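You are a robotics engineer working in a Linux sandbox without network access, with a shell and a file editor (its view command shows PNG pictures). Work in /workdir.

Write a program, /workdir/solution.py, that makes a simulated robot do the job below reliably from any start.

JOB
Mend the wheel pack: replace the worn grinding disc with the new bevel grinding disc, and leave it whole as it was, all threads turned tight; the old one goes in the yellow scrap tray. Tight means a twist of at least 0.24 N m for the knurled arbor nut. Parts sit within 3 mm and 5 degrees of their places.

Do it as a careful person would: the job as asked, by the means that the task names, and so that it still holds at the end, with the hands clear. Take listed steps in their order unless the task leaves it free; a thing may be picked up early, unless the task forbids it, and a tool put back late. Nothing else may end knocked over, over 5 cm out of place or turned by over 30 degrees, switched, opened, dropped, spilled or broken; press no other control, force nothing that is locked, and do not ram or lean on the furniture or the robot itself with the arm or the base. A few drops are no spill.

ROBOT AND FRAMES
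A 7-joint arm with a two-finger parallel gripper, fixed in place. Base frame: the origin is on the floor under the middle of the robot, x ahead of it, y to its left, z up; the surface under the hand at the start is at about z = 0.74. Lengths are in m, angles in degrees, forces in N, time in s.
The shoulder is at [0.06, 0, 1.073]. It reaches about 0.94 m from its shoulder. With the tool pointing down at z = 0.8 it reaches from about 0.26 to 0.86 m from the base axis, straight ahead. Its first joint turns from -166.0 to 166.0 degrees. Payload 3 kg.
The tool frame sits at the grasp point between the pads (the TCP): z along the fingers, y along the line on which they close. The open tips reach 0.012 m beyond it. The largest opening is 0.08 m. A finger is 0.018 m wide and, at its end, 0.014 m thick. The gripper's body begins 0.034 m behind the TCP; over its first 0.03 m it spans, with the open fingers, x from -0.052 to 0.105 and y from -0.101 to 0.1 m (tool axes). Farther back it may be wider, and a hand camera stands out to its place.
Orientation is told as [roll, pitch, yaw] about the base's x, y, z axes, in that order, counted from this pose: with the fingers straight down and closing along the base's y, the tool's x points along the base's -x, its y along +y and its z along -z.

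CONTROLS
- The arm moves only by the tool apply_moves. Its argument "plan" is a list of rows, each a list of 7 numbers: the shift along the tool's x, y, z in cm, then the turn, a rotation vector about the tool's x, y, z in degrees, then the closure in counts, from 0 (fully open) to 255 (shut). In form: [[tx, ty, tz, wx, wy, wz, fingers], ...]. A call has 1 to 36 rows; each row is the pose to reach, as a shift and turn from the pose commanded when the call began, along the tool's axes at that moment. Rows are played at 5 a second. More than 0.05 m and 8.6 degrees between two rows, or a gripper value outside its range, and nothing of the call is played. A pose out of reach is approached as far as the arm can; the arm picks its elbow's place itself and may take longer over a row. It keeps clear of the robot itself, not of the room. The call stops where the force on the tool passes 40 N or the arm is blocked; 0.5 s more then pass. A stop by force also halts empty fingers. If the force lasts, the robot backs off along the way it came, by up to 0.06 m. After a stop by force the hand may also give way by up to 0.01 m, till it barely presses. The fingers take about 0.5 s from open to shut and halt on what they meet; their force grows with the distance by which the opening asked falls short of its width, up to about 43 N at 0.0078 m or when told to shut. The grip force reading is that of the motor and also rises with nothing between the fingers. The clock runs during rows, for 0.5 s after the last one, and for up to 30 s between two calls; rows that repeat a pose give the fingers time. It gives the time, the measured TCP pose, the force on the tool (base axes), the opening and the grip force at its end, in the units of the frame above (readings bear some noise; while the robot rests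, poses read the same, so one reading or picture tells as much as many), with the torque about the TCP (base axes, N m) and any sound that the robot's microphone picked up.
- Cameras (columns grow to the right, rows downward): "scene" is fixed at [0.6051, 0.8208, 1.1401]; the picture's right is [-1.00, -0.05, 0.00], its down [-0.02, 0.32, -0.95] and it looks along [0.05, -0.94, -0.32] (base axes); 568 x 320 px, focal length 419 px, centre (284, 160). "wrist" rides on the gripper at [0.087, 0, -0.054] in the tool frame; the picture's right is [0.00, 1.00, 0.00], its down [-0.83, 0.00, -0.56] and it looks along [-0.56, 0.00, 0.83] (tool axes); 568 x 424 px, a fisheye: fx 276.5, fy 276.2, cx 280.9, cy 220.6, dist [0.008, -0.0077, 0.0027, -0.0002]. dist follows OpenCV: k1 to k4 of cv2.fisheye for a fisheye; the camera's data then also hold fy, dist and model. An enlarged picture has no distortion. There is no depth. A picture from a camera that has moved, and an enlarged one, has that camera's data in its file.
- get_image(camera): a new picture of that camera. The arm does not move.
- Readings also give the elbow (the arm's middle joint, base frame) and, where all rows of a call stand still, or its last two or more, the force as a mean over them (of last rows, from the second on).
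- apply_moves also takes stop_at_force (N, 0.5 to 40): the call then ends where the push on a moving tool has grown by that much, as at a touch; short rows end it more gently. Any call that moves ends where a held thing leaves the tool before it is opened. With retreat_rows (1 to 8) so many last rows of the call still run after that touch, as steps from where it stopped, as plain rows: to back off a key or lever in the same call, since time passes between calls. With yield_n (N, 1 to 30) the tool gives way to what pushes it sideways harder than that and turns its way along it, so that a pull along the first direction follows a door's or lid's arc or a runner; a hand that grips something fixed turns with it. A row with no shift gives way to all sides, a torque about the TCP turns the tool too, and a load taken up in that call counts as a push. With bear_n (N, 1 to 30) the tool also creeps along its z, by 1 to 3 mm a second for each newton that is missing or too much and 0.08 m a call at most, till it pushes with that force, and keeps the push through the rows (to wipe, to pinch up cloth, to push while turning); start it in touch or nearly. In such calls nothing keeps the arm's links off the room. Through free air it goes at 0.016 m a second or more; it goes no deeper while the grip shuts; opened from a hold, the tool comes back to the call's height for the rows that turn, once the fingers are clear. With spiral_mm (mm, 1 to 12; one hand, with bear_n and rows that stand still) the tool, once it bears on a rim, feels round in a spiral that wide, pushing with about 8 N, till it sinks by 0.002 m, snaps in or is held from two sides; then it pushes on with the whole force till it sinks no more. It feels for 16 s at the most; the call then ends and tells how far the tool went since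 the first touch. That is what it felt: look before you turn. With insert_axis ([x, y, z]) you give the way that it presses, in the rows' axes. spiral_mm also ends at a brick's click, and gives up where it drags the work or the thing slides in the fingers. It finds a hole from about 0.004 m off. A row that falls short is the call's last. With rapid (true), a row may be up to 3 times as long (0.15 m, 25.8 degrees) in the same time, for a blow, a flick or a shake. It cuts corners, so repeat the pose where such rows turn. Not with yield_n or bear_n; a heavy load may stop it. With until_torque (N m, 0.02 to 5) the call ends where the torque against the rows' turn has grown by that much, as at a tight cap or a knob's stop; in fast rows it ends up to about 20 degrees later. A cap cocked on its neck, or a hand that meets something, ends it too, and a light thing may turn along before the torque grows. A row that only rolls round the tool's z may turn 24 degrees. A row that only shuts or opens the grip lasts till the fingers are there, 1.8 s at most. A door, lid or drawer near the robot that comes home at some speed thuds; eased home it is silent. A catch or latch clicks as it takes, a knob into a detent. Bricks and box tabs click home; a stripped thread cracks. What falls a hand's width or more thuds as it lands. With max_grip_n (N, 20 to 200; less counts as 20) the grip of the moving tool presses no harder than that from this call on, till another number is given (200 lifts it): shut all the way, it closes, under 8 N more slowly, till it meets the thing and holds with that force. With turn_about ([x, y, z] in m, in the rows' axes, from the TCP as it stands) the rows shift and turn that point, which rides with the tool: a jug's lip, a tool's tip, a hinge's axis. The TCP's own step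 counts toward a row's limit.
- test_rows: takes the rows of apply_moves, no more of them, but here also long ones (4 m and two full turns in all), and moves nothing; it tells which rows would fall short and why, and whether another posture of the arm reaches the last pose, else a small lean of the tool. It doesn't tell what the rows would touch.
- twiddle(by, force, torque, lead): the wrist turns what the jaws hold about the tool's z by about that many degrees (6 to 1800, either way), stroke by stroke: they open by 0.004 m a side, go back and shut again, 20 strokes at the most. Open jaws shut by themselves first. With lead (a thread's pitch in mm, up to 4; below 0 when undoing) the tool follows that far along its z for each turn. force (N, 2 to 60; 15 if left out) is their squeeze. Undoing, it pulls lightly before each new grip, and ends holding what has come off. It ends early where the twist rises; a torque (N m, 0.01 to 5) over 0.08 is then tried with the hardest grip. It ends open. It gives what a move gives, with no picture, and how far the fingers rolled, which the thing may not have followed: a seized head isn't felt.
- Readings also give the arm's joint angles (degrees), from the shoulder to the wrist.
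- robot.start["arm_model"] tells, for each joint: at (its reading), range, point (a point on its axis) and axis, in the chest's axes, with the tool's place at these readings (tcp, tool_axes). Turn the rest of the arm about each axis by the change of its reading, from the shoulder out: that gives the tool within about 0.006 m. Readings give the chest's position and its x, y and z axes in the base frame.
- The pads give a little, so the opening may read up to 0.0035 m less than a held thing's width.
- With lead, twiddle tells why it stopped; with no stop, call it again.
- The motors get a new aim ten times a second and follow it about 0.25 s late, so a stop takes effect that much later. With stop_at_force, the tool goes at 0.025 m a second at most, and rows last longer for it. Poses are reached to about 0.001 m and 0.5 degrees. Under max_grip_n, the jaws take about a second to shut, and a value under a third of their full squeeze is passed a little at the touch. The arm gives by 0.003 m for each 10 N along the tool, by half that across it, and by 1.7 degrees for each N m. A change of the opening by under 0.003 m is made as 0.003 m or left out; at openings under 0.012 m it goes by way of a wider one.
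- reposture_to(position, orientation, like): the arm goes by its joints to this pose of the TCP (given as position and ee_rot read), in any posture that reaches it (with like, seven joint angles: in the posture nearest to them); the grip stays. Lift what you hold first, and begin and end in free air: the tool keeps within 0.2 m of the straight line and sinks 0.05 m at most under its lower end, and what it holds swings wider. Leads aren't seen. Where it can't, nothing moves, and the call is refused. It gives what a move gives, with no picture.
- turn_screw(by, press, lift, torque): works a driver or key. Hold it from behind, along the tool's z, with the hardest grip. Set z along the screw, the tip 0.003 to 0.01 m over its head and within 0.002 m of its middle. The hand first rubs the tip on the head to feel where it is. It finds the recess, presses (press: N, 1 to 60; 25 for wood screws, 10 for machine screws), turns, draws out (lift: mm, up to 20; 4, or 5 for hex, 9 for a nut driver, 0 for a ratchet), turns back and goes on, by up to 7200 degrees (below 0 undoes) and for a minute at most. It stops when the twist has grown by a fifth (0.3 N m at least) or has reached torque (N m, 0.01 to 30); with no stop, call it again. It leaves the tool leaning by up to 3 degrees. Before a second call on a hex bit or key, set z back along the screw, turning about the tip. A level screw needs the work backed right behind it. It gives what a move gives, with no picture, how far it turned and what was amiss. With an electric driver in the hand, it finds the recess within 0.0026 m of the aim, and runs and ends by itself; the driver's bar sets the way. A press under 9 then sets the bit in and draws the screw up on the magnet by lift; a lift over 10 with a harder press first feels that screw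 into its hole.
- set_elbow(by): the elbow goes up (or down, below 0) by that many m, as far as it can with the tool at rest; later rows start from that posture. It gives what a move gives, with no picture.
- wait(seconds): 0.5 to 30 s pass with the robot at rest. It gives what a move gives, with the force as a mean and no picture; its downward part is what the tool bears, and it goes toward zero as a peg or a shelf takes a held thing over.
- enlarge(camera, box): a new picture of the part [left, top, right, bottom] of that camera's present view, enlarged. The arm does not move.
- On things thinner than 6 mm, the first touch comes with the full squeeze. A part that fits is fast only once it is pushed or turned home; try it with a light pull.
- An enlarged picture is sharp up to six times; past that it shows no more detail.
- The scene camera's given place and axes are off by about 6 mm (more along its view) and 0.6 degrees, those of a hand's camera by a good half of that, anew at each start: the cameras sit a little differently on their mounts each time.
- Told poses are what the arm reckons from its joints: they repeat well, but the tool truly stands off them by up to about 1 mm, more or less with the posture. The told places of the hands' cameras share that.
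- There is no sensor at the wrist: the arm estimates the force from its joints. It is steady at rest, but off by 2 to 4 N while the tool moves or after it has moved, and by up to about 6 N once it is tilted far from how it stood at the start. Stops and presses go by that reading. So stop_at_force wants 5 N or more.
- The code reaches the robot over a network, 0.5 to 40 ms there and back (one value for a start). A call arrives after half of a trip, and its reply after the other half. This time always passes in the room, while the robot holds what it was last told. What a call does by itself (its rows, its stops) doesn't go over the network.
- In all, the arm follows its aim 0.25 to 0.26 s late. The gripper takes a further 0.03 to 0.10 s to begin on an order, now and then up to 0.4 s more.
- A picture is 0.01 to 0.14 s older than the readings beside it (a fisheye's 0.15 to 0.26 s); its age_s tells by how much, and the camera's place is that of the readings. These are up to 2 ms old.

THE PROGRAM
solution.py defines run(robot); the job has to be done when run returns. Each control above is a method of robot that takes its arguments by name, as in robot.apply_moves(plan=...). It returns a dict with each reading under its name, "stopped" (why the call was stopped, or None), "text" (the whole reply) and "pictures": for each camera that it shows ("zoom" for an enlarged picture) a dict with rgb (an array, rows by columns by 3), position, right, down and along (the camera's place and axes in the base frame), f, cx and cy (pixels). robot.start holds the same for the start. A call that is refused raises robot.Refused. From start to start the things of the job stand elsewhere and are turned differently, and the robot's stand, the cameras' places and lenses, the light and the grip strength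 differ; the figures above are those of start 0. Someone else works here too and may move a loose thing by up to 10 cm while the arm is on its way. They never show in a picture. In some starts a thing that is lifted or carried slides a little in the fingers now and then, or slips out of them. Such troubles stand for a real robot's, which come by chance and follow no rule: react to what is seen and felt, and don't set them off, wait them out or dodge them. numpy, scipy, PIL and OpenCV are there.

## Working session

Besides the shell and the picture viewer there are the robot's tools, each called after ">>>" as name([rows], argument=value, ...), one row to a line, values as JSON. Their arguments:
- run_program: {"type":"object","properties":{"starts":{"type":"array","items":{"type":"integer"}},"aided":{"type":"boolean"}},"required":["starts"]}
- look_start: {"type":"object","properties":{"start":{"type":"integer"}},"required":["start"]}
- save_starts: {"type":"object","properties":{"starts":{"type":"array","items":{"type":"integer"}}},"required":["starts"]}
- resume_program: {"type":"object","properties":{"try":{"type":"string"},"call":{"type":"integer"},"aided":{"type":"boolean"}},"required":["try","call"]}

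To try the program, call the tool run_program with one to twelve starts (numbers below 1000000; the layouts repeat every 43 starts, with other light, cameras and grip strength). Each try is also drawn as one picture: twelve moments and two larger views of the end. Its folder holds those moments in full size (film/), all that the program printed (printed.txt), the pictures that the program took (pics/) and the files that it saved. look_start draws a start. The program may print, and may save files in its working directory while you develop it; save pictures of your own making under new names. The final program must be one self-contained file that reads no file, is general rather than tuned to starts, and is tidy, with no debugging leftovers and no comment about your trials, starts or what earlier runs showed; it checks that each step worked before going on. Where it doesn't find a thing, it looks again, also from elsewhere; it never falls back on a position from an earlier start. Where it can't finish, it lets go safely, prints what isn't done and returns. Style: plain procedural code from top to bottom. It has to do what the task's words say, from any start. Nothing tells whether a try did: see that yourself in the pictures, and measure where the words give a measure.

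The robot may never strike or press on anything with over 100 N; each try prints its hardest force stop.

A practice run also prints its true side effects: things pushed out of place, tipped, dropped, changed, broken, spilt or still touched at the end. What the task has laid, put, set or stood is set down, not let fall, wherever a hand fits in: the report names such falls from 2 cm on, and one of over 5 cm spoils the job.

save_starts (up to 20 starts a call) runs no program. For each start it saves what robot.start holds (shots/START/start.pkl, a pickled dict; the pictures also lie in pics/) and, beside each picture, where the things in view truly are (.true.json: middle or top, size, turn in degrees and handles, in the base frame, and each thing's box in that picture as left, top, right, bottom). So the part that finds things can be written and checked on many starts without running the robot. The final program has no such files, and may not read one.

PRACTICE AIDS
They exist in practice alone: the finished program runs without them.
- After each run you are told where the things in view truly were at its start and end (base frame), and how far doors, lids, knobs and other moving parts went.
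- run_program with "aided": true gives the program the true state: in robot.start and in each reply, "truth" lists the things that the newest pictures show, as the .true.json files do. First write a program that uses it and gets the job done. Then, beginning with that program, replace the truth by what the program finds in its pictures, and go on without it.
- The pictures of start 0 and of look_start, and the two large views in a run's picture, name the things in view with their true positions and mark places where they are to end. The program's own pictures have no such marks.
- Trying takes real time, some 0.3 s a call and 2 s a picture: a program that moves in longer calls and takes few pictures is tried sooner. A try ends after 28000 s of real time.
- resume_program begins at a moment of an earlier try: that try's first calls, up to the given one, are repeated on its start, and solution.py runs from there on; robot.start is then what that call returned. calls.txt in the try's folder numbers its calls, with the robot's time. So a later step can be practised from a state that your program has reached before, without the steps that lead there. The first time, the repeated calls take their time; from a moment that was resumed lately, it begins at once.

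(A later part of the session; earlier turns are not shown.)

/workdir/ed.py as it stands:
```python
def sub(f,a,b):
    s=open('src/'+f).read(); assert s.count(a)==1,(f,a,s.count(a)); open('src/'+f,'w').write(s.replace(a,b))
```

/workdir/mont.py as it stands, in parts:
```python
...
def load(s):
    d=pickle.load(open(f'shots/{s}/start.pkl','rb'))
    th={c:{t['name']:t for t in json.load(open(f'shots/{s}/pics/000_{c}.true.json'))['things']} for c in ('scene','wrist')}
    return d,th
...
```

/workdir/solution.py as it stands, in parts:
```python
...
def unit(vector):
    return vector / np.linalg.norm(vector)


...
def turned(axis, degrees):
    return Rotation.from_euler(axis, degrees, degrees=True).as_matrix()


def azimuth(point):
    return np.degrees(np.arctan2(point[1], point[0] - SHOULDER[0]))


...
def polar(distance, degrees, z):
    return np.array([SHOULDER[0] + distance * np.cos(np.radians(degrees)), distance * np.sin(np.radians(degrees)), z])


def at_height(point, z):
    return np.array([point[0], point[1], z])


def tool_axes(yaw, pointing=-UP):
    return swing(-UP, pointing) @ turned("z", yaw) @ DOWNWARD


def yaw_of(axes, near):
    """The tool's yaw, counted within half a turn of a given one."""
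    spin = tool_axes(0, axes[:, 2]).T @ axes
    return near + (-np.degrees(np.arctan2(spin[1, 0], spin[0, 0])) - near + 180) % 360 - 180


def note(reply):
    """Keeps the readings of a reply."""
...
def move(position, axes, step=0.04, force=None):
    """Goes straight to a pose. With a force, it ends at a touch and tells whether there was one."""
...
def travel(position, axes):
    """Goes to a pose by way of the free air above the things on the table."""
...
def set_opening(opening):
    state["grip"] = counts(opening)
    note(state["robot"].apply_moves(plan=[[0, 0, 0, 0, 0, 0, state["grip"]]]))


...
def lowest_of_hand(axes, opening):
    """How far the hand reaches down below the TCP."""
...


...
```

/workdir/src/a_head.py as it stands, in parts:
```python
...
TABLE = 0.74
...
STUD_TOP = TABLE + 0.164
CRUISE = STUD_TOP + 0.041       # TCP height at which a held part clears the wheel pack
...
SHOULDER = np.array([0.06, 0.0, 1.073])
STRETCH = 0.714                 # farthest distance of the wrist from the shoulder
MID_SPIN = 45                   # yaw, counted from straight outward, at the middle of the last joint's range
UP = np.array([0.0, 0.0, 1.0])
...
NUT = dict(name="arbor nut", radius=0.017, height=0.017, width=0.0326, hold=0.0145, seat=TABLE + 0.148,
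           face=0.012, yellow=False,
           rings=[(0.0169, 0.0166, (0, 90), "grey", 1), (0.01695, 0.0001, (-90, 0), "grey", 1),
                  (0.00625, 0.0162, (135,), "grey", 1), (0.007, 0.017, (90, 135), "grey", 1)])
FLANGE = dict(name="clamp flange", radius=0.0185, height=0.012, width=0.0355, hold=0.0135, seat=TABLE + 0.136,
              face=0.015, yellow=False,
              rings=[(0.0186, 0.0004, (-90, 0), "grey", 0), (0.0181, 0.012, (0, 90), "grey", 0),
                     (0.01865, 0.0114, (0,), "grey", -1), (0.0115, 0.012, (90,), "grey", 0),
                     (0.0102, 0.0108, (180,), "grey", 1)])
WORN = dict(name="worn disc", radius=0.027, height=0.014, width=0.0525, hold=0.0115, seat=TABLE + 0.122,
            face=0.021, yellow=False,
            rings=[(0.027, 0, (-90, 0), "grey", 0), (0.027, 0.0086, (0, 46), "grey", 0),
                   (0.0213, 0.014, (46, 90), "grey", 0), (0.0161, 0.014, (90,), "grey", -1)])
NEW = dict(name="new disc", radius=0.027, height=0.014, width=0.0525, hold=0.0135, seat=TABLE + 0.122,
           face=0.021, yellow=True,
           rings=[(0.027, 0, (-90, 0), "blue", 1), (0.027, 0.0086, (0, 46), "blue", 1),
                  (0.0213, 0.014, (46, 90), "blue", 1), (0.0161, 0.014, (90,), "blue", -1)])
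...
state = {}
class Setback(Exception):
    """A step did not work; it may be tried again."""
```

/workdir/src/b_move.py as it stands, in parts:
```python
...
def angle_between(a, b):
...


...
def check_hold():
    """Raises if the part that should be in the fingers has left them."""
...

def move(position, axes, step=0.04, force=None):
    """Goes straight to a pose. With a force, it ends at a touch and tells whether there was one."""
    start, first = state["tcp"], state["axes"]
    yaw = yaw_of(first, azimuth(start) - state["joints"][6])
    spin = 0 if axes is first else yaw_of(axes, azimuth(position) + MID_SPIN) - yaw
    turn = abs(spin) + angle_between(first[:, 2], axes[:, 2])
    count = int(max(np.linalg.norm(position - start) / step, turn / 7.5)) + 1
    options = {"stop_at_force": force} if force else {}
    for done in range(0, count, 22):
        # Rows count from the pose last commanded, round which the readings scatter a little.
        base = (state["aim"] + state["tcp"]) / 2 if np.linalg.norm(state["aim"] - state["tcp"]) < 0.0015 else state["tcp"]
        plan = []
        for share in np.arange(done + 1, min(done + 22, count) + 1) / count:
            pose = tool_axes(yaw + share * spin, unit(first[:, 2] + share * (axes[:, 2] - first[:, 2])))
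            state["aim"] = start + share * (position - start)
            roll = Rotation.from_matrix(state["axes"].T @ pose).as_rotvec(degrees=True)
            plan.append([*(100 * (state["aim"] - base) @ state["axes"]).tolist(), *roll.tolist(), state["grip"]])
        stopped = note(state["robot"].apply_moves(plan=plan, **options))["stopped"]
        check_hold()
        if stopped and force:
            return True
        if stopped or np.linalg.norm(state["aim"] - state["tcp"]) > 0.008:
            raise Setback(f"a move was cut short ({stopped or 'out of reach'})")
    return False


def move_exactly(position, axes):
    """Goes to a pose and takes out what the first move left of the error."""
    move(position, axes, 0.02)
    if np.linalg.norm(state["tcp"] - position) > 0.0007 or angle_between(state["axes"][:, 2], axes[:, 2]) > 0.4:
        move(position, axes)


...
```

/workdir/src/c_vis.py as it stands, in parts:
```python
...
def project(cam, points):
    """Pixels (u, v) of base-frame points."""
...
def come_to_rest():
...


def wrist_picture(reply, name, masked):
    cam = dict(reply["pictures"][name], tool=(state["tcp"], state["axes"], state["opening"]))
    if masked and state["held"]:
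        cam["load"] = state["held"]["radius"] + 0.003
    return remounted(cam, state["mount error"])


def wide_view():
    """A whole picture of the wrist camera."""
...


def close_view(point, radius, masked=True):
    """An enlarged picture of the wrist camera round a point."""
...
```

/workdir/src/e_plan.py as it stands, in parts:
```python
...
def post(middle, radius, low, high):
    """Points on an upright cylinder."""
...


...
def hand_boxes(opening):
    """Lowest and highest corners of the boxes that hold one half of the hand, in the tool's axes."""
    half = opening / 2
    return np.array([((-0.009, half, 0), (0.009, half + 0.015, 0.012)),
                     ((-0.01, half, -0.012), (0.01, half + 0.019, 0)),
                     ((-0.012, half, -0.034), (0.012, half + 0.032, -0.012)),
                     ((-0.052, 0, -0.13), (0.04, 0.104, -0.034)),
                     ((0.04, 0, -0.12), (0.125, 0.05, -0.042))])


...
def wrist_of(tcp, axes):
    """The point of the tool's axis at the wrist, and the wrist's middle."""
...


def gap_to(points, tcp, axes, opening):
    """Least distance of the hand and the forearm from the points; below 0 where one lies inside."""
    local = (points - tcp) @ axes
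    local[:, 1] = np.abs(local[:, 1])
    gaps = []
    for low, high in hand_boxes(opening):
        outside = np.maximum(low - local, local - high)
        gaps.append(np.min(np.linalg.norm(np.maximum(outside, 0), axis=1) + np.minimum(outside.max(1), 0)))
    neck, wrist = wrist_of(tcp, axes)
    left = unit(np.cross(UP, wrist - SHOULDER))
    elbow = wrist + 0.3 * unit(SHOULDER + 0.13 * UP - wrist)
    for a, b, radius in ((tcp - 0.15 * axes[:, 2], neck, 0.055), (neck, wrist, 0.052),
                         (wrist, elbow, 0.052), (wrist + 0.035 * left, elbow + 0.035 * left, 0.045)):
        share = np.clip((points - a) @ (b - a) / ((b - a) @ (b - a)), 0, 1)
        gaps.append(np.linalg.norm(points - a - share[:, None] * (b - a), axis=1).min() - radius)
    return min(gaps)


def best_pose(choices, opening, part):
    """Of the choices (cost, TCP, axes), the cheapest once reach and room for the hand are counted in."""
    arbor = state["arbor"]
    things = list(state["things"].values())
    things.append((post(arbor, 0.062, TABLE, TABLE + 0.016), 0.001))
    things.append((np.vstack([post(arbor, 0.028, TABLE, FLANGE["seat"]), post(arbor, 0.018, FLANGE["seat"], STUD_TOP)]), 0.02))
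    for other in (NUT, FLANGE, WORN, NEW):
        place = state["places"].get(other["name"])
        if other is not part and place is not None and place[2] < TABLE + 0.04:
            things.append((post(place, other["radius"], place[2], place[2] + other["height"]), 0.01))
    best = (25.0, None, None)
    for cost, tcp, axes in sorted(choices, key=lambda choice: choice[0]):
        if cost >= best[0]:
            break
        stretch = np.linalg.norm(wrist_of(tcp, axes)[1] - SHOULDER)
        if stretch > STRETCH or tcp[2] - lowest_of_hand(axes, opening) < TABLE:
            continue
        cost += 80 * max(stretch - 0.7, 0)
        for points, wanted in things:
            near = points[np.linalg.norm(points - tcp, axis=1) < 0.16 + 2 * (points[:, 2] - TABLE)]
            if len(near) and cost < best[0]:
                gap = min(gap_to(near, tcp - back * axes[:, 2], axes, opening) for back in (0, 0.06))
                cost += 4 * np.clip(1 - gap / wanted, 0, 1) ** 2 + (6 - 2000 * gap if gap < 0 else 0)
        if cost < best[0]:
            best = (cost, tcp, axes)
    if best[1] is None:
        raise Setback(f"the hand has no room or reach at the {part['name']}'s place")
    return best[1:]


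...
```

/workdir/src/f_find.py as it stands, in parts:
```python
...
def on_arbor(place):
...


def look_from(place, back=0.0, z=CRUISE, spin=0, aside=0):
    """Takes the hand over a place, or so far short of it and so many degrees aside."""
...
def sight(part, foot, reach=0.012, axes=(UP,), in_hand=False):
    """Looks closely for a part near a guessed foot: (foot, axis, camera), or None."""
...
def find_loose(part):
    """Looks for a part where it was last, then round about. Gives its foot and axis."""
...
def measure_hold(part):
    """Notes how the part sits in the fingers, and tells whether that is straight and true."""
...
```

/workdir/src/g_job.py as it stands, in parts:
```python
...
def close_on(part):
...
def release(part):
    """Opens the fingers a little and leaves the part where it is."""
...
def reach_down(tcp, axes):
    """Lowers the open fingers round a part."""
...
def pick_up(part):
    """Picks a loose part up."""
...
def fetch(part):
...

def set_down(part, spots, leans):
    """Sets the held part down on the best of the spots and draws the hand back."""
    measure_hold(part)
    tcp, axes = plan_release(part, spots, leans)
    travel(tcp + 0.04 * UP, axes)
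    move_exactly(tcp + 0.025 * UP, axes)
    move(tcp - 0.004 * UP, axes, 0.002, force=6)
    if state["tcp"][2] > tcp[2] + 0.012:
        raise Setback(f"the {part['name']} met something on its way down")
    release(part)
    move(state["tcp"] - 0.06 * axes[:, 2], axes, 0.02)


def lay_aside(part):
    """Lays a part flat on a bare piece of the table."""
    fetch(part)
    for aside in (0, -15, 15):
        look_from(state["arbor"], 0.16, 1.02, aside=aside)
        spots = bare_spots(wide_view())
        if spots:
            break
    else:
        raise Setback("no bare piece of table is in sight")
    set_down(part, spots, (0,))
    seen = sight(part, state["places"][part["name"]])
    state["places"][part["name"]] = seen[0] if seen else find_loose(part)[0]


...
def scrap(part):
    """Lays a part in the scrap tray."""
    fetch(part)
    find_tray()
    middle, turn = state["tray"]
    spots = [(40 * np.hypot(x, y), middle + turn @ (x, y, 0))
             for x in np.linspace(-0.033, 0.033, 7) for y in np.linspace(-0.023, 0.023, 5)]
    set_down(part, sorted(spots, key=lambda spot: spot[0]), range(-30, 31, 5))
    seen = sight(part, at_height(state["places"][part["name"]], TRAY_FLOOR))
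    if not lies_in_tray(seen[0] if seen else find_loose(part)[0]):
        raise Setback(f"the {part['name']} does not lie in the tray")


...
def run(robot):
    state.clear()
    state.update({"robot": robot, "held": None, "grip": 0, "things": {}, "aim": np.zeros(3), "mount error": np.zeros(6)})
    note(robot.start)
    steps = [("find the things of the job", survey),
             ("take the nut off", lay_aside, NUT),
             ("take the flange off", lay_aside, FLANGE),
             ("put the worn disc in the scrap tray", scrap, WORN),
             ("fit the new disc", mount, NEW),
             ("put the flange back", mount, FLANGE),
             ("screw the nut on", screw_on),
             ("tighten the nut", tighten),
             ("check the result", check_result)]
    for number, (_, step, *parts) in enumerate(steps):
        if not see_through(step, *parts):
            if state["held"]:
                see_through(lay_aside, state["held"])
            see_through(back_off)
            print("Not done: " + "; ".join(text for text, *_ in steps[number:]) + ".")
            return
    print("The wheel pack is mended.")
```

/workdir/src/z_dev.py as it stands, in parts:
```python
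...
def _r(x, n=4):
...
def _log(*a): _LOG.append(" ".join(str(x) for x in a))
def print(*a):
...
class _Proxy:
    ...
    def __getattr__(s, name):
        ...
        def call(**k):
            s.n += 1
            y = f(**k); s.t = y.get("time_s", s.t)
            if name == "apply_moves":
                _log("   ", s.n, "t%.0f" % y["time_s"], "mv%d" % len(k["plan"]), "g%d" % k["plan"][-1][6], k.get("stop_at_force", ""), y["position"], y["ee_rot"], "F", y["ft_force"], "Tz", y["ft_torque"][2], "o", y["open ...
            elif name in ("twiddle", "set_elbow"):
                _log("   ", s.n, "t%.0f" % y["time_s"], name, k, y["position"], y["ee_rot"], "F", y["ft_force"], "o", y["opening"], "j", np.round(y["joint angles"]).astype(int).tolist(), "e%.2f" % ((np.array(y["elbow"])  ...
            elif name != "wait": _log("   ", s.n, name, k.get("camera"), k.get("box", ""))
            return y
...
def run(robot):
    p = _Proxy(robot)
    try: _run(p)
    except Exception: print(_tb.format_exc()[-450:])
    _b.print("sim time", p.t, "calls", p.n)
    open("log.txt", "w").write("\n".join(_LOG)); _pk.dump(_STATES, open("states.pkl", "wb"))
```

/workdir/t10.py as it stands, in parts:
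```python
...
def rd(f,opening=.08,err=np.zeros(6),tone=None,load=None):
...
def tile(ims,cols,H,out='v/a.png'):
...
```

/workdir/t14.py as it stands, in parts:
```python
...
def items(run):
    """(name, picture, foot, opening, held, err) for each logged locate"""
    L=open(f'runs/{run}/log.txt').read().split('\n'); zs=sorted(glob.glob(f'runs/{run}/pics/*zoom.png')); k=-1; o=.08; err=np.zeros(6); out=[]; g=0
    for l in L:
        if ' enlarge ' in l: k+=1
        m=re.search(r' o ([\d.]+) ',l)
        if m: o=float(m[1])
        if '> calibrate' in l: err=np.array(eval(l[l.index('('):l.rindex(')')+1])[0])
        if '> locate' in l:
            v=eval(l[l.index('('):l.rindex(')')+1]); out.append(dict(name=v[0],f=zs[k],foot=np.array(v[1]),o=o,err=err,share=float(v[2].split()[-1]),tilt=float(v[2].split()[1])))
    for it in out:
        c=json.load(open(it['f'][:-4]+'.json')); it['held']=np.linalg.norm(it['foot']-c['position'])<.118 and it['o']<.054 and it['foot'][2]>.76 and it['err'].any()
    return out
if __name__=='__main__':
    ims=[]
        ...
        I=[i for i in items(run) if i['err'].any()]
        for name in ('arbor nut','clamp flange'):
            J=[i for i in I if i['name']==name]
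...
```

```bash
cd /workdir && cat > t19.py <<'E'
exec(open('t14.py').read().split("if __name__")[0])
def crop(i,size=.024,gam=.55):
    c=rd(i['f'],i['o'],i['err']); u,v=project(c,i['foot']+.008*UP); r=c['f']*size/np.linalg.norm(i['foot']-c['position'])
    im=cv2.warpAffine(c['rgb'][:,:,::-1],np.array([[200/r,0,200-u*200/r],[0,200/r,200-v*200/r]]),(400,400),flags=cv2.INTER_CUBIC)
    im=np.uint8(255*(im/255.)**gam); cv2.putText(im,i['f'].split('/')[1][4:]+' '+i['f'].split('/')[-1][:3]+' %.2f'%i['share'],(5,25),0,.8,(0,0,255),2); return im
if __name__=='__main__':
    ims=[]
    I=[i for i in items('017_start1') if i['err'].any() and i['name']=='arbor nut']
    print([(i['f'][-12:-9],i['share'],i['held'],i['foot'][2]) for i in I])
    ims=[crop(i) for i in I[1:11]]
    I=[i for i in items('017_start2') if i['err'].any() and i['name']=='arbor nut']
    ims+=[crop(i) for i in I[1:6]]
    tile(ims,5,300)
E
python t19.py
```

```text
[('034', 1.0, np.False_, np.float64(0.8882)), ('066', 0.81, np.False_, np.float64(0.7414)), ('070', 0.96, np.False_, np.float64(0.7404)), ('086', 0.76, np.False_, np.float64(0.7428)), ('090', 0.88, np.False_, np.float64(0.7397)), ('102', 0.91, np.True_, np.float64(1.0053)), ('112', 0.97, np.False_, np.float64(0.74)), ('236', 0.8, np.False_, np.float64(0.7438)), ('239', 0.94, np.False_, np.float64(0.7398)), ('245', 0.83, np.True_, np.float64(0.7899)), ('254', 0.85, np.True_, np.float64(0.9307)), ('281', 0.79, np.False_, np.float64(0.8875)), ('285', 0.76, np.False_, np.float64(0.8874)), ('384', 0.72, np.False_, np.float64(0.8871)), ('482', 0.75, np.False_, np.float64(0.8884)), ('580', 0.75, np.False_, np.float64(0.8872))]
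```

View /workdir/v/a.png

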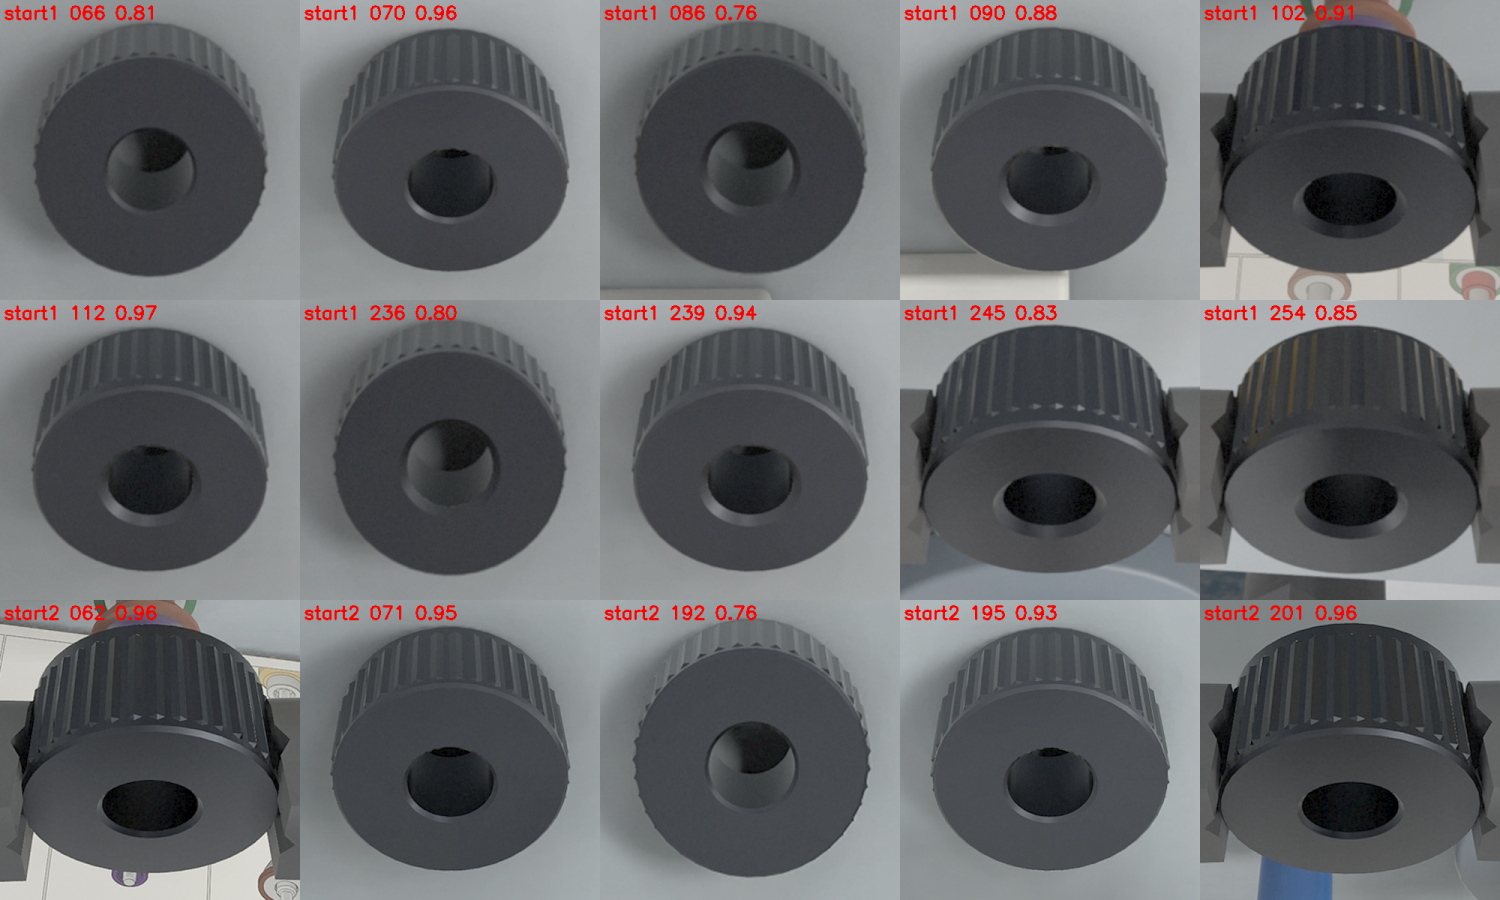

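```bash
cd /workdir
python - <<'E'
from ed import sub
sub('a_head.py','''MID_SPIN = 45 ''','''CAMERA = np.array([0.0866, 0.0, -0.0535])       # the wrist camera's place in the tool's axes
MID_SPIN = 45 ''')
sub('c_vis.py','''    if masked and state["held"]:
''','''    # The camera's told place and the tool's differ by a steady amount; all places count as the tool's do.
    state["camera offsets"].append(cam["position"] - state["tcp"] - state["axes"] @ CAMERA)
    cam["position"] = cam["position"] - np.median(state["camera offsets"], 0)
    if masked and state["held"]:
''')
sub('g_job.py','''    state.update({"robot": robot, "held": None, "grip": 0, "things": {}, "aim": np.zeros(3), "mount error": np.zeros(6)})
''','''    state.update({"robot": robot, "held": None, "grip": 0, "aim": np.zeros(3), "things": {}, "camera offsets": []})
''')
s=open('src/z_dev.py').read()
s=s.replace('''            elif name != "wait":''','''            elif name == "test_rows": _log("   ", s.n, name, y["text"][:200].replace("\\n", " "))
            elif name != "wait":''')
open('src/z_dev.py','w').write(s)
E
cat > build.py <<'E'
import sys,glob,pickle,base64,zlib
parts=sorted(glob.glob('src/[a-g]_*.py'))+([] if 'final' in sys.argv else ['src/z_dev.py'])
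s=''.join(open(p).read() for p in parts)
if 'exp' in sys.argv:
    f=sys.argv[2]
    if len(sys.argv)>3:
        run,call,step=sys.argv[3:6]
        blob=base64.b64encode(zlib.compress(pickle.load(open(f'runs/{run}/states.pkl','rb'))[int(call),step])).decode()
        s+=f'\nimport base64,zlib\ndef _load(robot):\n    state.update(_pk.loads(zlib.decompress(base64.b64decode("{blob}"))))\n    state["robot"]=robot; state.setdefault("camera offsets",[]); robot.n={call}; note(robot.wait(seconds=0.5)); wide_view()\n'
    s+='\n'+open(f).read()
open('solution.py','w').write(s)
E
cat > x1.py <<'E'
def rows_to(position, axes, n=6):
    first=state["axes"]; start=state["tcp"]
    yaw = yaw_of(first, azimuth(start) - state["joints"][6]); spin = yaw_of(axes, azimuth(position) + MID_SPIN) - yaw
    plan=[]
    for share in np.arange(1,n+1)/n:
        pose = tool_axes(yaw + share * spin, unit(first[:, 2] + share * (axes[:, 2] - first[:, 2])))
        plan.append([*(100*share*(position-start)@first).tolist(), *Rotation.from_matrix(first.T@pose).as_rotvec(degrees=True).tolist(), state["grip"]])
    return plan
def _run(robot):
    _load(robot)
    set_opening(0.045)
    P=polar(.40,38,.77)
    travel(at_height(P,CRUISE),tool_axes(38))
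    for spin,lean in ((180,60),(90,60)):
        y=robot.test_rows(plan=rows_to(P,tool_axes(38+spin)@turned("y",lean)))
        _b.print({k:v for k,v in y.items()})
    for spin,lean in ((-60,45),(-60,55),(-60,65),(-60,72),(120,-28),(120,-34),(120,-40)):
        axes=tool_axes(38+spin)@turned("y",lean)
        if lean in (45,-28): travel(at_height(P,CRUISE),tool_axes(38+spin))
        move(at_height(P,.82),axes); come_to_rest()
        t=move(at_height(P,.748),axes,.002,force=6)
        _b.print(spin,lean,t,"h %.4f model %.4f"%(state["tcp"][2]-TABLE,lowest_of_hand(state["axes"],.045)),np.round(state["joints"]))
        if lean in (65,-34): robot.enlarge(camera="scene",box=[300,100,500,260])
        move(at_height(P,.82),axes)
E
grep -n "STEP" runs/016_start0/log.txt | head -8; sed -n 85,90p runs/016_start0/calls.txt | cut -c1-100
```

```text
1:STEP survey [] call 0
31:STEP lay_aside ['arbor nut'] call 25
32:STEP take_off ['arbor nut'] call 25
72:STEP lay_aside ['clamp flange'] call 61
73:STEP take_off ['clamp flange'] call 61
100:STEP scrap ['worn disc'] call 84
101:STEP take_off ['worn disc'] call 84
131:STEP mount ['new disc'] call 108
85 270.5 s apply_moves
86 272.0 s apply_moves
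87 273.7 s apply_moves
88 274.7 s wait
89 274.7 s enlarge
90 275.9 s apply_moves
```

```bash
cd /workdir && python build.py exp x1.py 016_start0 84 scrap && python -c "import solution"
```

```text
(no output)
```

>>> resume_program(try="016_start0", call=84)

```text
start 0: the program ran to its end; ended at 360 s after 49 calls; force stops 0; side effects: none; picture: runs/018_start0/film.png
truly, at the start (base frame, m): grinding arbor middle [0.619, 0.014, 0.822], turned -79.0 degrees; blue spacer middle [0.619, 0.014, 0.792], turned -79.0 degrees; flat grinding disc middle [0.619, 0.014, 0.804], turned -79.0 degrees; red spacer middle [0.619, 0.014, 0.817], turned -79.0 degrees; conical grinding disc middle [0.619, 0.014, 0.834], turned -79.0 degrees; purple spacer middle [0.619, 0.014, 0.853], turned -79.0 degrees; bevel grinding disc middle [0.755, -0.247, 0.759], turned 98.0 degrees; clamp flange middle [0.619, 0.014, 0.882], turned -79.0 degrees; knurled arbor nut middle [0.619, 0.014, 0.896], turned -79.0 degrees; worn grinding disc middle [0.619, 0.014, 0.869], turned -79.0 degrees; yellow scrap tray top [0.613, 0.195, 0.744], turned -117.0 degrees
truly, at the end (base frame, m): grinding arbor middle [0.619, 0.014, 0.822], turned -79.0 degrees; blue spacer middle [0.619, 0.014, 0.792], turned -79.0 degrees; flat grinding disc middle [0.619, 0.014, 0.804], turned -79.0 degrees; red spacer middle [0.619, 0.014, 0.817], turned -79.0 degrees; conical grinding disc middle [0.619, 0.014, 0.834], turned -79.0 degrees; purple spacer middle [0.619, 0.014, 0.853], turned -79.0 degrees; bevel grinding disc middle [0.755, -0.247, 0.759], turned 98.0 degrees; knurled arbor nut middle [0.448, 0.014, 0.748], turned -37.0 degrees; worn grinding disc middle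 [0.619, 0.014, 0.869], turned -79.0 degrees; yellow scrap tray top [0.613, 0.195, 0.744], turned -117.0 degrees; scrap tray middle [0.613, 0.195, 0.754], turned -117.0 degrees
{'stopped': None, 'text': 'would fall short: row 5, 6 (row 5: joint 5 at its end (1 is at the shoulder); short by 0.01 m and 11.0 degrees; no clear posture reaches the last pose from here; it does with the tool turned by [6.0, 5.0, 13.0] degrees about the base axes)', 'would fall short': 'row 5, 6 (row 5: joint 5 at its end (1 is at the shoulder); short by 0.01 m and 11.0 degrees; no clear posture reaches the last pose from here; it does with the tool turned by [6.0, 5.0, 13.0] degrees about the base axes)', 'pictures': {}}
{'stopped': None, 'text': 'every row is in reach', 'every row is in reach': '', 'pictures': {}}
-60 45 True h 0.0153 model 0.0149 [  8.  32.  17. 132.  28.  53.  23.]
-60 55 True h 0.0171 model 0.0237 [  6.  37.  17. 126.  29.  64.  22.]
-60 65 True h 0.0284 model 0.0329 [  4.  41.  17. 120.  29.  75.  21.]
-60 72 True h 0.0357 model 0.0391 [  2.  44.  17. 117.  30.  82.  21.]
120 -28 True h 0.0151 model 0.0212 [   5.   27.   25.  142.   20.   33. -147.]
120 -34 True h 0.0151 model 0.0353 [   2.   29.   26.  138.   21.   40. -150.]
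120 -40 True h 0.0243 model 0.0485 [  -1.   31.   27.  136.   22.   47. -151.]
sim time 360.0 calls 133
```

```bash
cd /workdir
cp -r src old/src_017 && python - <<'E'
from ed import sub
import re
# ---- moving
s=open('src/b_move.py').read()
a=s.index('def move(position'); b=s.index('def move_exactly')
s=s[:a]+'''def path_to(position, axes, step):
    """The poses on a straight way from the tool's pose to another, turning within the last joint's range."""
    start, first = state["tcp"], state["axes"]
    yaw = yaw_of(first, azimuth(start) - state["joints"][6])
    spin = 0 if axes is first else yaw_of(axes, azimuth(position) + MID_SPIN) - yaw
    turn = abs(spin) + angle_between(first[:, 2], axes[:, 2])
    count = int(max(np.linalg.norm(position - start) / step, turn / 7.5)) + 1
    return [(start + share * (position - start),
             tool_axes(yaw + share * spin, unit(first[:, 2] + share * (axes[:, 2] - first[:, 2]))))
            for share in np.arange(1, count + 1) / count]


def rows_for(path):
    # Rows count from the pose last commanded, round which the readings scatter a little.
    near = np.linalg.norm(state["aim"] - state["tcp"]) < 0.0015
    base = (state["aim"] + state["tcp"]) / 2 if near else state["tcp"]
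    return [[*(100 * (position - base) @ state["axes"]).tolist(),
             *Rotation.from_matrix(state["axes"].T @ axes).as_rotvec(degrees=True).tolist(), state["grip"]]
            for position, axes in path]


def within_reach(position, axes):
    """Whether the arm can come down to a pose from above it."""
    path = path_to(at_height(position, max(CRUISE, state["tcp"][2])), axes, 0.04)[::-4][::-1]
    path += [(at_height(position, z), axes) for z in np.linspace(CRUISE, position[2], 4)]
    return "would fall short" not in state["robot"].test_rows(plan=rows_for(path))


def move(position, axes, step=0.04, force=None):
    """Goes straight to a pose. With a force, it ends at a touch and tells whether there was one."""
    path = path_to(position, axes, step)
    options = {"stop_at_force": force} if force else {}
    for done in range(0, len(path), 22):
        plan = rows_for(path[done:done + 22])
        state["aim"] = path[done + len(plan) - 1][0]
        stopped = note(state["robot"].apply_moves(plan=plan, **options))["stopped"]
        check_hold()
        if stopped and force:
            return True
        if stopped or np.linalg.norm(state["aim"] - state["tcp"]) > 0.008:
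            raise Setback(f"a move was cut short ({stopped or 'out of reach'})")
    return False


'''+s[b:]
open('src/b_move.py','w').write(s)
# ---- planning
sub('e_plan.py','''                     ((-0.052, 0, -0.13), (0.04, 0.104, -0.034)),
                     ((0.04, 0, -0.12), (0.125, 0.05, -0.042))])''','''                     ((-0.036, 0, -0.13), (0.04, 0.104, -0.034)),
                     ((-0.052, 0, -0.13), (0, 0.104, -0.043)),
                     ((0.04, 0, -0.12), (0.106, 0.05, -0.052)),
                     ((0.04, 0, -0.12), (0.125, 0.05, -0.068))])''')
s=open('src/e_plan.py').read()
a=s.index('def best_pose')
s=s[:a]+'''def obstacles(part):
    """What the hand must keep clear of while it handles a part: (points, the gap wished for)."""
    arbor = state["arbor"]
    stack = np.vstack([post(arbor, 0.028, TABLE, FLANGE["seat"]), post(arbor, 0.018, FLANGE["seat"], STUD_TOP)])
    things = [*state["things"].values(), (post(arbor, 0.062, TABLE, TABLE + 0.016), 0.001), (stack, 0.02)]
    for other in (NUT, FLANGE, WORN, NEW):
        place = state["places"][other["name"]]
        if other is not part and not on_arbor(place):
            things.append((post(place, other["radius"], TABLE, place[2] + other["height"]), 0.01))
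    return things


def cheapest(choices, things, opening):
    """Of the choices (cost, TCP, axes), the cheapest once the arm's stretch and the hand's room are counted in."""
    best = (35.0, None, None)
    for cost, tcp, axes in choices:
        if cost >= best[0]:
            break
        stretch = np.linalg.norm(wrist_of(tcp, axes)[1] - SHOULDER)
        if stretch > STRETCH or tcp[2] - lowest_of_hand(axes, opening) < TABLE:
            continue
        cost += 80 * max(stretch - 0.7, 0)
        way_in = (tcp, tcp - 0.06 * axes[:, 2])
        for points, wished in things:
            near = points[np.linalg.norm(points - tcp, axis=1) < 0.16 + 2 * (points[:, 2] - TABLE)]
            if len(near) and cost < best[0]:
                gap = min(gap_to(near, position, axes, opening) for position in way_in)
                cost += 4 * np.clip(1 - gap / wished, 0, 1) ** 2 + (10 - 2500 * gap if gap < 0 else 0)
        if cost < best[0]:
            best = (cost, tcp, axes)
    return best[1:]


def best_pose(choices, opening, part):
    """The cheapest of the choices that the arm can take: its TCP and axes."""
    choices = sorted(choices, key=lambda choice: choice[0])
    things = obstacles(part)
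    for _ in range(15):
        tcp, axes = cheapest(choices, things, opening)
        if tcp is None:
            break
        if within_reach(tcp, axes):
            return tcp, axes
        choices = [choice for choice in choices if np.abs(choice[2] - axes).max() > 0.1]
    raise Setback(f"the hand has no room or reach at the {part['name']}'s place")


def hand_poses(place, lean, pointing=-UP):
    """The hand's turns about a direction, with a lean that lifts its camera's side: (cost, axes)."""
    return [(abs(spin) / 150, tool_axes(azimuth(place) + spin, pointing) @ turned("y", lean))
            for spin in range(-100, 191, 10)]


def plan_grip(part, foot, axis):
    """TCP and axes for taking a loose part by its rim; unless it lies right side up, so that it can be turned up."""
    choices = []
    if abs(axis[2]) < 0.6:
        heading = np.degrees(np.arctan2(axis[1], axis[0]))
        for cost, about, lean in ((0, 180, -33), (1, 180, -20), (2, 0, 45), (3, 180, 0), (4, 0, 30), (8, 0, 0)):
            axes = tool_axes(heading + about) @ turned("y", lean)
            choices.append((cost, foot + 0.01 * axis - 0.005 * axes[:, 2], axes))
        return best_pose(choices, part["width"] + 0.013, part)
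    leans = [(3 + abs(lean) / 8 if lean else 0, lean) for lean in range(-30, 31, 5)]
    if axis[2] < 0:
        foot, axis = foot + part["height"] * axis, -axis
        leans = [(0, -33), (5, 0), (8, 15), (8, -15), (9, 30)]
    for cost, lean in leans:
        cos, sin = np.cos(np.radians(lean)), abs(np.sin(np.radians(lean)))
        for more, axes in hand_poses(foot, lean, -axis):
            for shallow in (0, 0.0015, 0.003):
                height = max(part["hold"], 0.0135) + 0.012 * (cos - 1) + 0.009 * sin + shallow
                tcp = foot + 0.01 * axis - axes[:, 2] * (height - 0.01) / cos
                choices.append((cost + more + 1000 * shallow, tcp, axes))
    return best_pose(choices, part["width"] + 0.013, part)


def plan_release(part, spots):
    """TCP and axes for setting the held part on one of the spots (cost, place).

    It goes down right side up if the hand can lean that far, else on its edge, else upside down.
    """
    offset, axis = state["in hand"]
    slant = np.degrees(np.arctan2(axis[0], -axis[2]))
    tilts = [(3 + abs(tilt) / 8 if tilt else 0, tilt) for tilt in range(-40, 41, 5)]
    tilts += [(10, 87), (10, -87), (11, 93), (11, -93), (18, 180), (18, -180)]
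    choices = []
    for cost, tilt in tilts:
        for more, axes in hand_poses(spots[0][1], slant - tilt):
            foot, rise = axes @ offset, (axes @ axis)[2]
            depth = part["radius"] * abs(np.sin(np.radians(tilt))) + part["height"] * max(-rise, 0) - foot[2]
            fall = max(lowest_of_hand(axes, part["width"]) - depth, 0)
            if fall < 0.012:
                shift = (-foot[0], -foot[1], depth + fall + 0.001)
                choices += [(cost + more + 400 * fall + extra, spot + shift, axes) for extra, spot in spots]
    return best_pose(choices, part["width"] + 0.009, part)

'''
open('src/e_plan.py','w').write(s)
sub('g_job.py','''def set_down(part, spots, leans):''','''def set_down(part, spots):''')
sub('g_job.py','''plan_release(part, spots, leans)''','''plan_release(part, spots)''')
sub('g_job.py','''set_down(part, spots, (0,))''','''set_down(part, spots)''')
sub('g_job.py','''sorted(spots, key=lambda spot: spot[0]), range(-30, 31, 5))''','''spots)''')
E
cat > x2.py <<'E'
def snap(part,foot,axis,tag):
    mid=foot+axis*part["height"]/2
    cam=close_view(mid,part["radius"]+.024,tag!="hand")
    _log("SNAP",part["name"],"|",tag,"|",_r(foot),"|",_r(axis),"|",state["opening"])
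def blind_pick(part,foot,axis,lean):
    set_opening(part["width"]+.013)
    look_from(foot); wide_view(); snap(part,foot,axis,"top")
    if abs(axis[2])<.6:
        h=np.degrees(np.arctan2(axis[1],axis[0]))
        for sp in (0,90,180):
            if sp: look_from(foot,spin=sp); wide_view(); snap(part,foot,axis,"top")
        axes=tool_axes(yaw_of(state["last"],0))@turned("y",lean); tcp=foot+(.01*axis if (axis@axes)[0]>0 else (part["height"]-.01)*axis)-.005*axes[:,2]
    else:
        f,a=(foot,axis) if axis[2]>0 else (foot+part["height"]*axis,-axis)
        if axis[2]<0:
            travel(at_height(f,.815),tool_axes(azimuth(f))); snap(part,foot,axis,"near")
        tcp,axes=plan_grip(part,f+part["height"]*a,-a)
    travel(tcp-.06*axes[:,2],axes); snap(part,foot,axis,"pre")
    reach_down(tcp,axes); close_on(part)
    state["in hand"]=((foot-state["tcp"])@state["axes"],axis@state["axes"])
    move(tcp-.05*axes[:,2],axes,.015); snap(part,state["tcp"]+state["axes"]@state["in hand"][0],state["axes"]@state["in hand"][1],"hand")
def blind_put(part,spot,down):
    o,a=state["in hand"]; keep=(o,a)
    if down: state["in hand"]=(o+part["height"]*a,-a)
    tcp,axes=plan_release(part,[(0,spot)]); state["in hand"]=keep
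    travel(tcp+.04*UP,axes); move_exactly(tcp+.025*UP,axes); move(tcp-.004*UP,axes,.002,force=6)
    foot,axis=state["tcp"]+state["axes"]@o,state["axes"]@a
    release(part); move(state["tcp"]-.06*axes[:,2],axes,.02); state["last"]=axes
    mid=foot+axis*part["height"]/2; _log("PUT",_r(mid),_r(axis))
    axis=unit(at_height(axis,0)) if abs(axis[2])<.5 else np.sign(axis[2])*UP
    mid[2]=TABLE+(part["radius"] if axis[2]==0 else part["height"]/2)
    return mid-axis*part["height"]/2,axis
def _run(robot):
    _load(robot)
    spot=polar(.42,35,TABLE)
    for part in (FLANGE,NUT,NEW,WORN):
        if part in (NEW,WORN):
            fetch(part); measure_hold(part); foot,axis=blind_put(part,spot,False)
        else: foot,axis=find_loose(part)
        look_from(foot); wide_view(); foot=sight(part,foot)[0]; foot=at_height(foot,TABLE); axis=UP
        for k in range(4 if part is not WORN else 2):
            blind_pick(part,foot,axis,-33); foot,axis=blind_put(part,spot,k<2)
        look_from(foot); wide_view(); snap(part,foot,axis,"top")
        travel(at_height(foot,.815),tool_axes(azimuth(foot))); snap(part,foot,axis,"near")
        if part is not WORN:
            state["places"][part["name"]]=foot; pick_up(part); measure_hold(part)
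            blind_put(part,polar(.38,{"c":-20,"a":-3}.get(part["name"][0],-38),TABLE),False)
E
python build.py exp x2.py 016_start0 84 scrap && python -c "import solution"
```

```text
(no output)
```

>>> resume_program(try="016_start0", call=84)

```text
start 0: the program ran to its end; ended at 301 s after 34 calls; force stops 0; side effects: pack flange is still touched; picture: runs/019_start0/film.png
truly, at the start (base frame, m): grinding arbor middle [0.619, 0.014, 0.822], turned -79.0 degrees; blue spacer middle [0.619, 0.014, 0.792], turned -79.0 degrees; flat grinding disc middle [0.619, 0.014, 0.804], turned -79.0 degrees; red spacer middle [0.619, 0.014, 0.817], turned -79.0 degrees; conical grinding disc middle [0.619, 0.014, 0.834], turned -79.0 degrees; purple spacer middle [0.619, 0.014, 0.853], turned -79.0 degrees; bevel grinding disc middle [0.755, -0.247, 0.759], turned 98.0 degrees; clamp flange middle [0.619, 0.014, 0.882], turned -79.0 degrees; knurled arbor nut middle [0.619, 0.014, 0.896], turned -79.0 degrees; worn grinding disc middle [0.619, 0.014, 0.869], turned -79.0 degrees; yellow scrap tray top [0.613, 0.195, 0.744], turned -117.0 degrees
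truly, at the end (base frame, m): grinding arbor middle [0.619, 0.014, 0.822], turned -79.0 degrees; blue spacer middle [0.619, 0.014, 0.792], turned -79.0 degrees; flat grinding disc middle [0.619, 0.014, 0.804], turned -79.0 degrees; red spacer middle [0.619, 0.014, 0.817], turned -79.0 degrees; conical grinding disc middle [0.619, 0.014, 0.834], turned -79.0 degrees; purple spacer middle [0.619, 0.014, 0.853], turned -79.0 degrees; bevel grinding disc middle [0.755, -0.247, 0.759], turned 98.0 degrees; clamp flange middle [0.396, 0.014, 0.933], turned -78.0 degrees; knurled arbor nut middle [0.448, 0.014, 0.748], turned -37.0 degrees; worn grinding disc middle [0.619, 0.014, 0.869], turned -79.0 degrees; yellow scrap tray top [0.613, 0.195, 0.744], turned -117.0 degrees; scrap tray middle [0.613, 0.195, 0.754], turned -117.0 degrees
~~~~~~~~^^^^^^^^^^^^^^^
  File "solution.py", line 1330, in blind_put
    travel(tcp+.04*UP,axes); move_exactly(tcp+.025*UP,axes); move(tcp-.004*UP,axes,.002,force=6)
    ~~~~~~^^^^^^^^^^^^^^^^^
  File "solution.py", line 190, in travel
    move(above, axes)
    ~~~~^^^^^^^^^^^^^
  File "solution.py", line 165, in move
    raise Setback(f"a move was cut short ({stopped or 'out of reach'})")
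<run_path>.Setback: a move was cut short (out of reach)

sim time 301.0 calls 118
```

```bash
cd /workdir && grep -v "enlarge\|get_image\|SNAP\|locate\|> sight" runs/019_start0/log.txt | tail -14 | cut -c1-230 | sed 's/ F \[.*\] Tz [^ ]*//'
```

```text
    116 test_rows every row is in reach
  > plan_release ([0.4076, 0.2444, 0.7646], 'spin 10 lean 60') 0.1s
    117 t297 mv5 g255  [0.3891, -0.0792, 0.945] [-0.5, -33.0, -13.2] o 0.0355 j [-44, -37, 55, 173, 98, 15, -68] e0.13  
    118 t301 mv19 g255  [0.3951, 0.0182, 0.9443] [-21.4, -11.7, 6.2] o 0.0355 j [-74, -15, 92, 142, 164, -33, -151] e0.10  
PRINT ~~~~~~~~^^^^^^^^^^^^^^^
  File "solution.py", line 1330, in blind_put
    travel(tcp+.04*UP,axes); move_exactly(tcp+.025*UP,axes); move(tcp-.004*UP,axes,.002,force=6)
    ~~~~~~^^^^^^^^^^^^^^^^^
  File "solution.py", line 190, in travel
    move(above, axes)
    ~~~~^^^^^^^^^^^^^
  File "solution.py", line 165, in move
    raise Setback(f"a move was cut short ({stopped or 'out of reach'})")
<run_path>.Setback: a move was cut short (out of reach)
```

```bash
cd /workdir && python - <<'E'
from ed import sub
sub('e_plan.py','''def gap_to(points''','''def wrist_bend(wrist, axes):
    """The sine of the hand's bend downward and inward from the forearm's line; the arm contorts far below 0."""
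    stretch = np.linalg.norm(wrist - SHOULDER)
    at_wrist = np.arccos(np.clip((FOREARM ** 2 + stretch ** 2 - UPPER_ARM ** 2) / (2 * FOREARM * stretch), -1, 1))
    slope = np.arcsin((wrist - SHOULDER)[2] / stretch) - at_wrist - np.radians(12)
    return axes[:, 2] @ (np.sin(slope) * unit(at_height(wrist - SHOULDER, 0)) - np.cos(slope) * UP)


def gap_to(points''')
sub('e_plan.py','''        stretch = np.linalg.norm(wrist_of(tcp, axes)[1] - SHOULDER)
        if stretch > STRETCH or tcp[2] - lowest_of_hand(axes, opening) < TABLE:
            continue
        cost += 80 * max(stretch - 0.7, 0)
''','''        wrist = wrist_of(tcp, axes)[1]
        stretch, bend = np.linalg.norm(wrist - SHOULDER), wrist_bend(wrist, axes)
        if stretch > STRETCH or bend < -0.15 or tcp[2] - lowest_of_hand(axes, opening) < TABLE:
            continue
        cost += 80 * max(stretch - 0.7, 0) + 15 * max(0.1 - bend, 0)
''')
sub('a_head.py','''STRETCH = 0.714 ''','''UPPER_ARM, FOREARM = 0.327, 0.393
STRETCH = 0.714 ''')
E
python - <<'E'
exec(open('/workdir/t10.py').read())
for r in (.25,.3,.33,.36,.39,.45,.5,.6,.7):
    p=polar(r,0,.755); print(r,[round(wrist_bend(wrist_of(p,a)[1],a),2) for a in (tool_axes(0),tool_axes(0)@turned('y',-33),tool_axes(90)@turned('y',-33),tool_axes(120)@turned('y',-33),tool_axes(90)@turned('y',57),tool_axes(60)@turned('y',57))])
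E
python build.py exp x2.py 016_start0 84 scrap && python -c "import solution"
```

```text
0.25 [np.float64(-0.22), np.float64(-0.99), np.float64(0.06), np.float64(0.38), np.float64(0.39), np.float64(0.71)]
0.3 [np.float64(-0.1), np.float64(-0.94), np.float64(0.11), np.float64(0.44), np.float64(0.38), np.float64(0.73)]
0.33 [np.float64(-0.04), np.float64(-0.9), np.float64(0.14), np.float64(0.47), np.float64(0.38), np.float64(0.74)]
0.36 [np.float64(0.02), np.float64(-0.85), np.float64(0.17), np.float64(0.51), np.float64(0.38), np.float64(0.75)]
0.39 [np.float64(0.08), np.float64(-0.8), np.float64(0.21), np.float64(0.54), np.float64(0.38), np.float64(0.76)]
0.45 [np.float64(0.19), np.float64(-0.7), np.float64(0.28), np.float64(0.61), np.float64(0.39), np.float64(0.78)]
0.5 [np.float64(0.28), np.float64(-0.61), np.float64(0.34), np.float64(0.66), np.float64(0.41), np.float64(0.79)]
0.6 [np.float64(0.46), np.float64(-0.41), np.float64(0.47), np.float64(0.77), np.float64(0.45), np.float64(0.8)]
0.7 [np.float64(0.65), np.float64(-0.2), np.float64(0.61), np.float64(0.87), np.float64(0.51), np.float64(0.73)]
```

>>> resume_program(try="016_start0", call=84)

```text
start 0: the program ran to its end; ended at 358 s after 88 calls; force stops 0; side effects: pack flange is still touched; picture: runs/020_start0/film.png
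truly, at the start (base frame, m): grinding arbor middle [0.619, 0.014, 0.822], turned -79.0 degrees; blue spacer middle [0.619, 0.014, 0.792], turned -79.0 degrees; flat grinding disc middle [0.619, 0.014, 0.804], turned -79.0 degrees; red spacer middle [0.619, 0.014, 0.817], turned -79.0 degrees; conical grinding disc middle [0.619, 0.014, 0.834], turned -79.0 degrees; purple spacer middle [0.619, 0.014, 0.853], turned -79.0 degrees; bevel grinding disc middle [0.755, -0.247, 0.759], turned 98.0 degrees; clamp flange middle [0.619, 0.014, 0.882], turned -79.0 degrees; knurled arbor nut middle [0.619, 0.014, 0.896], turned -79.0 degrees; worn grinding disc middle [0.619, 0.014, 0.869], turned -79.0 degrees; yellow scrap tray top [0.613, 0.195, 0.744], turned -117.0 degrees
truly, at the end (base frame, m): grinding arbor middle [0.619, 0.014, 0.822], turned -79.0 degrees; blue spacer middle [0.619, 0.014, 0.792], turned -79.0 degrees; flat grinding disc middle [0.619, 0.014, 0.804], turned -79.0 degrees; red spacer middle [0.619, 0.014, 0.817], turned -79.0 degrees; conical grinding disc middle [0.619, 0.014, 0.834], turned -79.0 degrees; purple spacer middle [0.619, 0.014, 0.853], turned -79.0 degrees; bevel grinding disc middle [0.755, -0.247, 0.759], turned 98.0 degrees; clamp flange middle [0.381, 0.215, 0.941], turned -46.0 degrees; knurled arbor nut middle [0.448, 0.014, 0.748], turned -37.0 degrees; worn grinding disc middle [0.619, 0.014, 0.869], turned -79.0 degrees; yellow scrap tray top [0.613, 0.195, 0.744], turned -117.0 degrees; scrap tray middle [0.613, 0.195, 0.754], turned -117.0 degrees
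apply_moves(plan=plan, **options))["stopped"]
                   ~~~~~~~~~~~~~~~~~~~~~~~~~~^^^^^^^^^^^^^^^^^^^^^^
  File "solution.py", line 1265, in call
    y = f(**k); s.t = y.get("time_s", s.t)
    return self._answer()
           ~~~~~~~~~~~~^^
Refused: row 7 steps farther than a row can; nothing moved

sim time 357.7 calls 172
```

```bash
cd /workdir && python - <<'E'
from ed import sub
sub('b_move.py','''abs(spin) + angle_between(first[:, 2], axes[:, 2])''','''abs(spin) + 1.5 * angle_between(first[:, 2], axes[:, 2])''')
E
sed -i 's/format_exc()\[-450:\]/format_exc()[-260:]/' src/z_dev.py; python build.py exp x2.py 016_start0 84 scrap && python -c "import solution"
```

```text
(no output)
```

>>> resume_program(try="016_start0", call=84)

```text
start 0: the program ran to its end; ended at 447 s after 152 calls; force stops 0; side effects: none; picture: runs/021_start0/film.png
truly, at the start (base frame, m): grinding arbor middle [0.619, 0.014, 0.822], turned -79.0 degrees; blue spacer middle [0.619, 0.014, 0.792], turned -79.0 degrees; flat grinding disc middle [0.619, 0.014, 0.804], turned -79.0 degrees; red spacer middle [0.619, 0.014, 0.817], turned -79.0 degrees; conical grinding disc middle [0.619, 0.014, 0.834], turned -79.0 degrees; purple spacer middle [0.619, 0.014, 0.853], turned -79.0 degrees; bevel grinding disc middle [0.755, -0.247, 0.759], turned 98.0 degrees; clamp flange middle [0.619, 0.014, 0.882], turned -79.0 degrees; knurled arbor nut middle [0.619, 0.014, 0.896], turned -79.0 degrees; worn grinding disc middle [0.619, 0.014, 0.869], turned -79.0 degrees; yellow scrap tray top [0.613, 0.195, 0.744], turned -117.0 degrees
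truly, at the end (base frame, m): grinding arbor middle [0.619, 0.014, 0.822], turned -79.0 degrees; blue spacer middle [0.619, 0.014, 0.792], turned -79.0 degrees; flat grinding disc middle [0.619, 0.014, 0.804], turned -79.0 degrees; red spacer middle [0.619, 0.014, 0.817], turned -79.0 degrees; conical grinding disc middle [0.619, 0.014, 0.834], turned -79.0 degrees; purple spacer middle [0.619, 0.014, 0.853], turned -79.0 degrees; bevel grinding disc middle [0.755, -0.247, 0.759], turned 98.0 degrees; clamp flange middle [0.399, 0.237, 0.759], turned 135.0 degrees; knurled arbor nut middle [0.448, 0.014, 0.748], turned -37.0 degrees; worn grinding disc middle [0.619, 0.014, 0.869], turned -79.0 degrees; yellow scrap tray top [0.613, 0.195, 0.744], turned -117.0 degrees; scrap tray middle [0.613, 0.195, 0.754], turned -117.0 degrees
ion.py", line 194, in travel
    move(position, axes, 0.03)
    ~~~~^^^^^^^^^^^^^^^^^^^^^^
  File "solution.py", line 166, in move
    raise Setback(f"a move was cut short ({stopped or 'out of reach'})")
<run_path>.Setback: a move was cut short (out of reach)

sim time 447.4 calls 236
```

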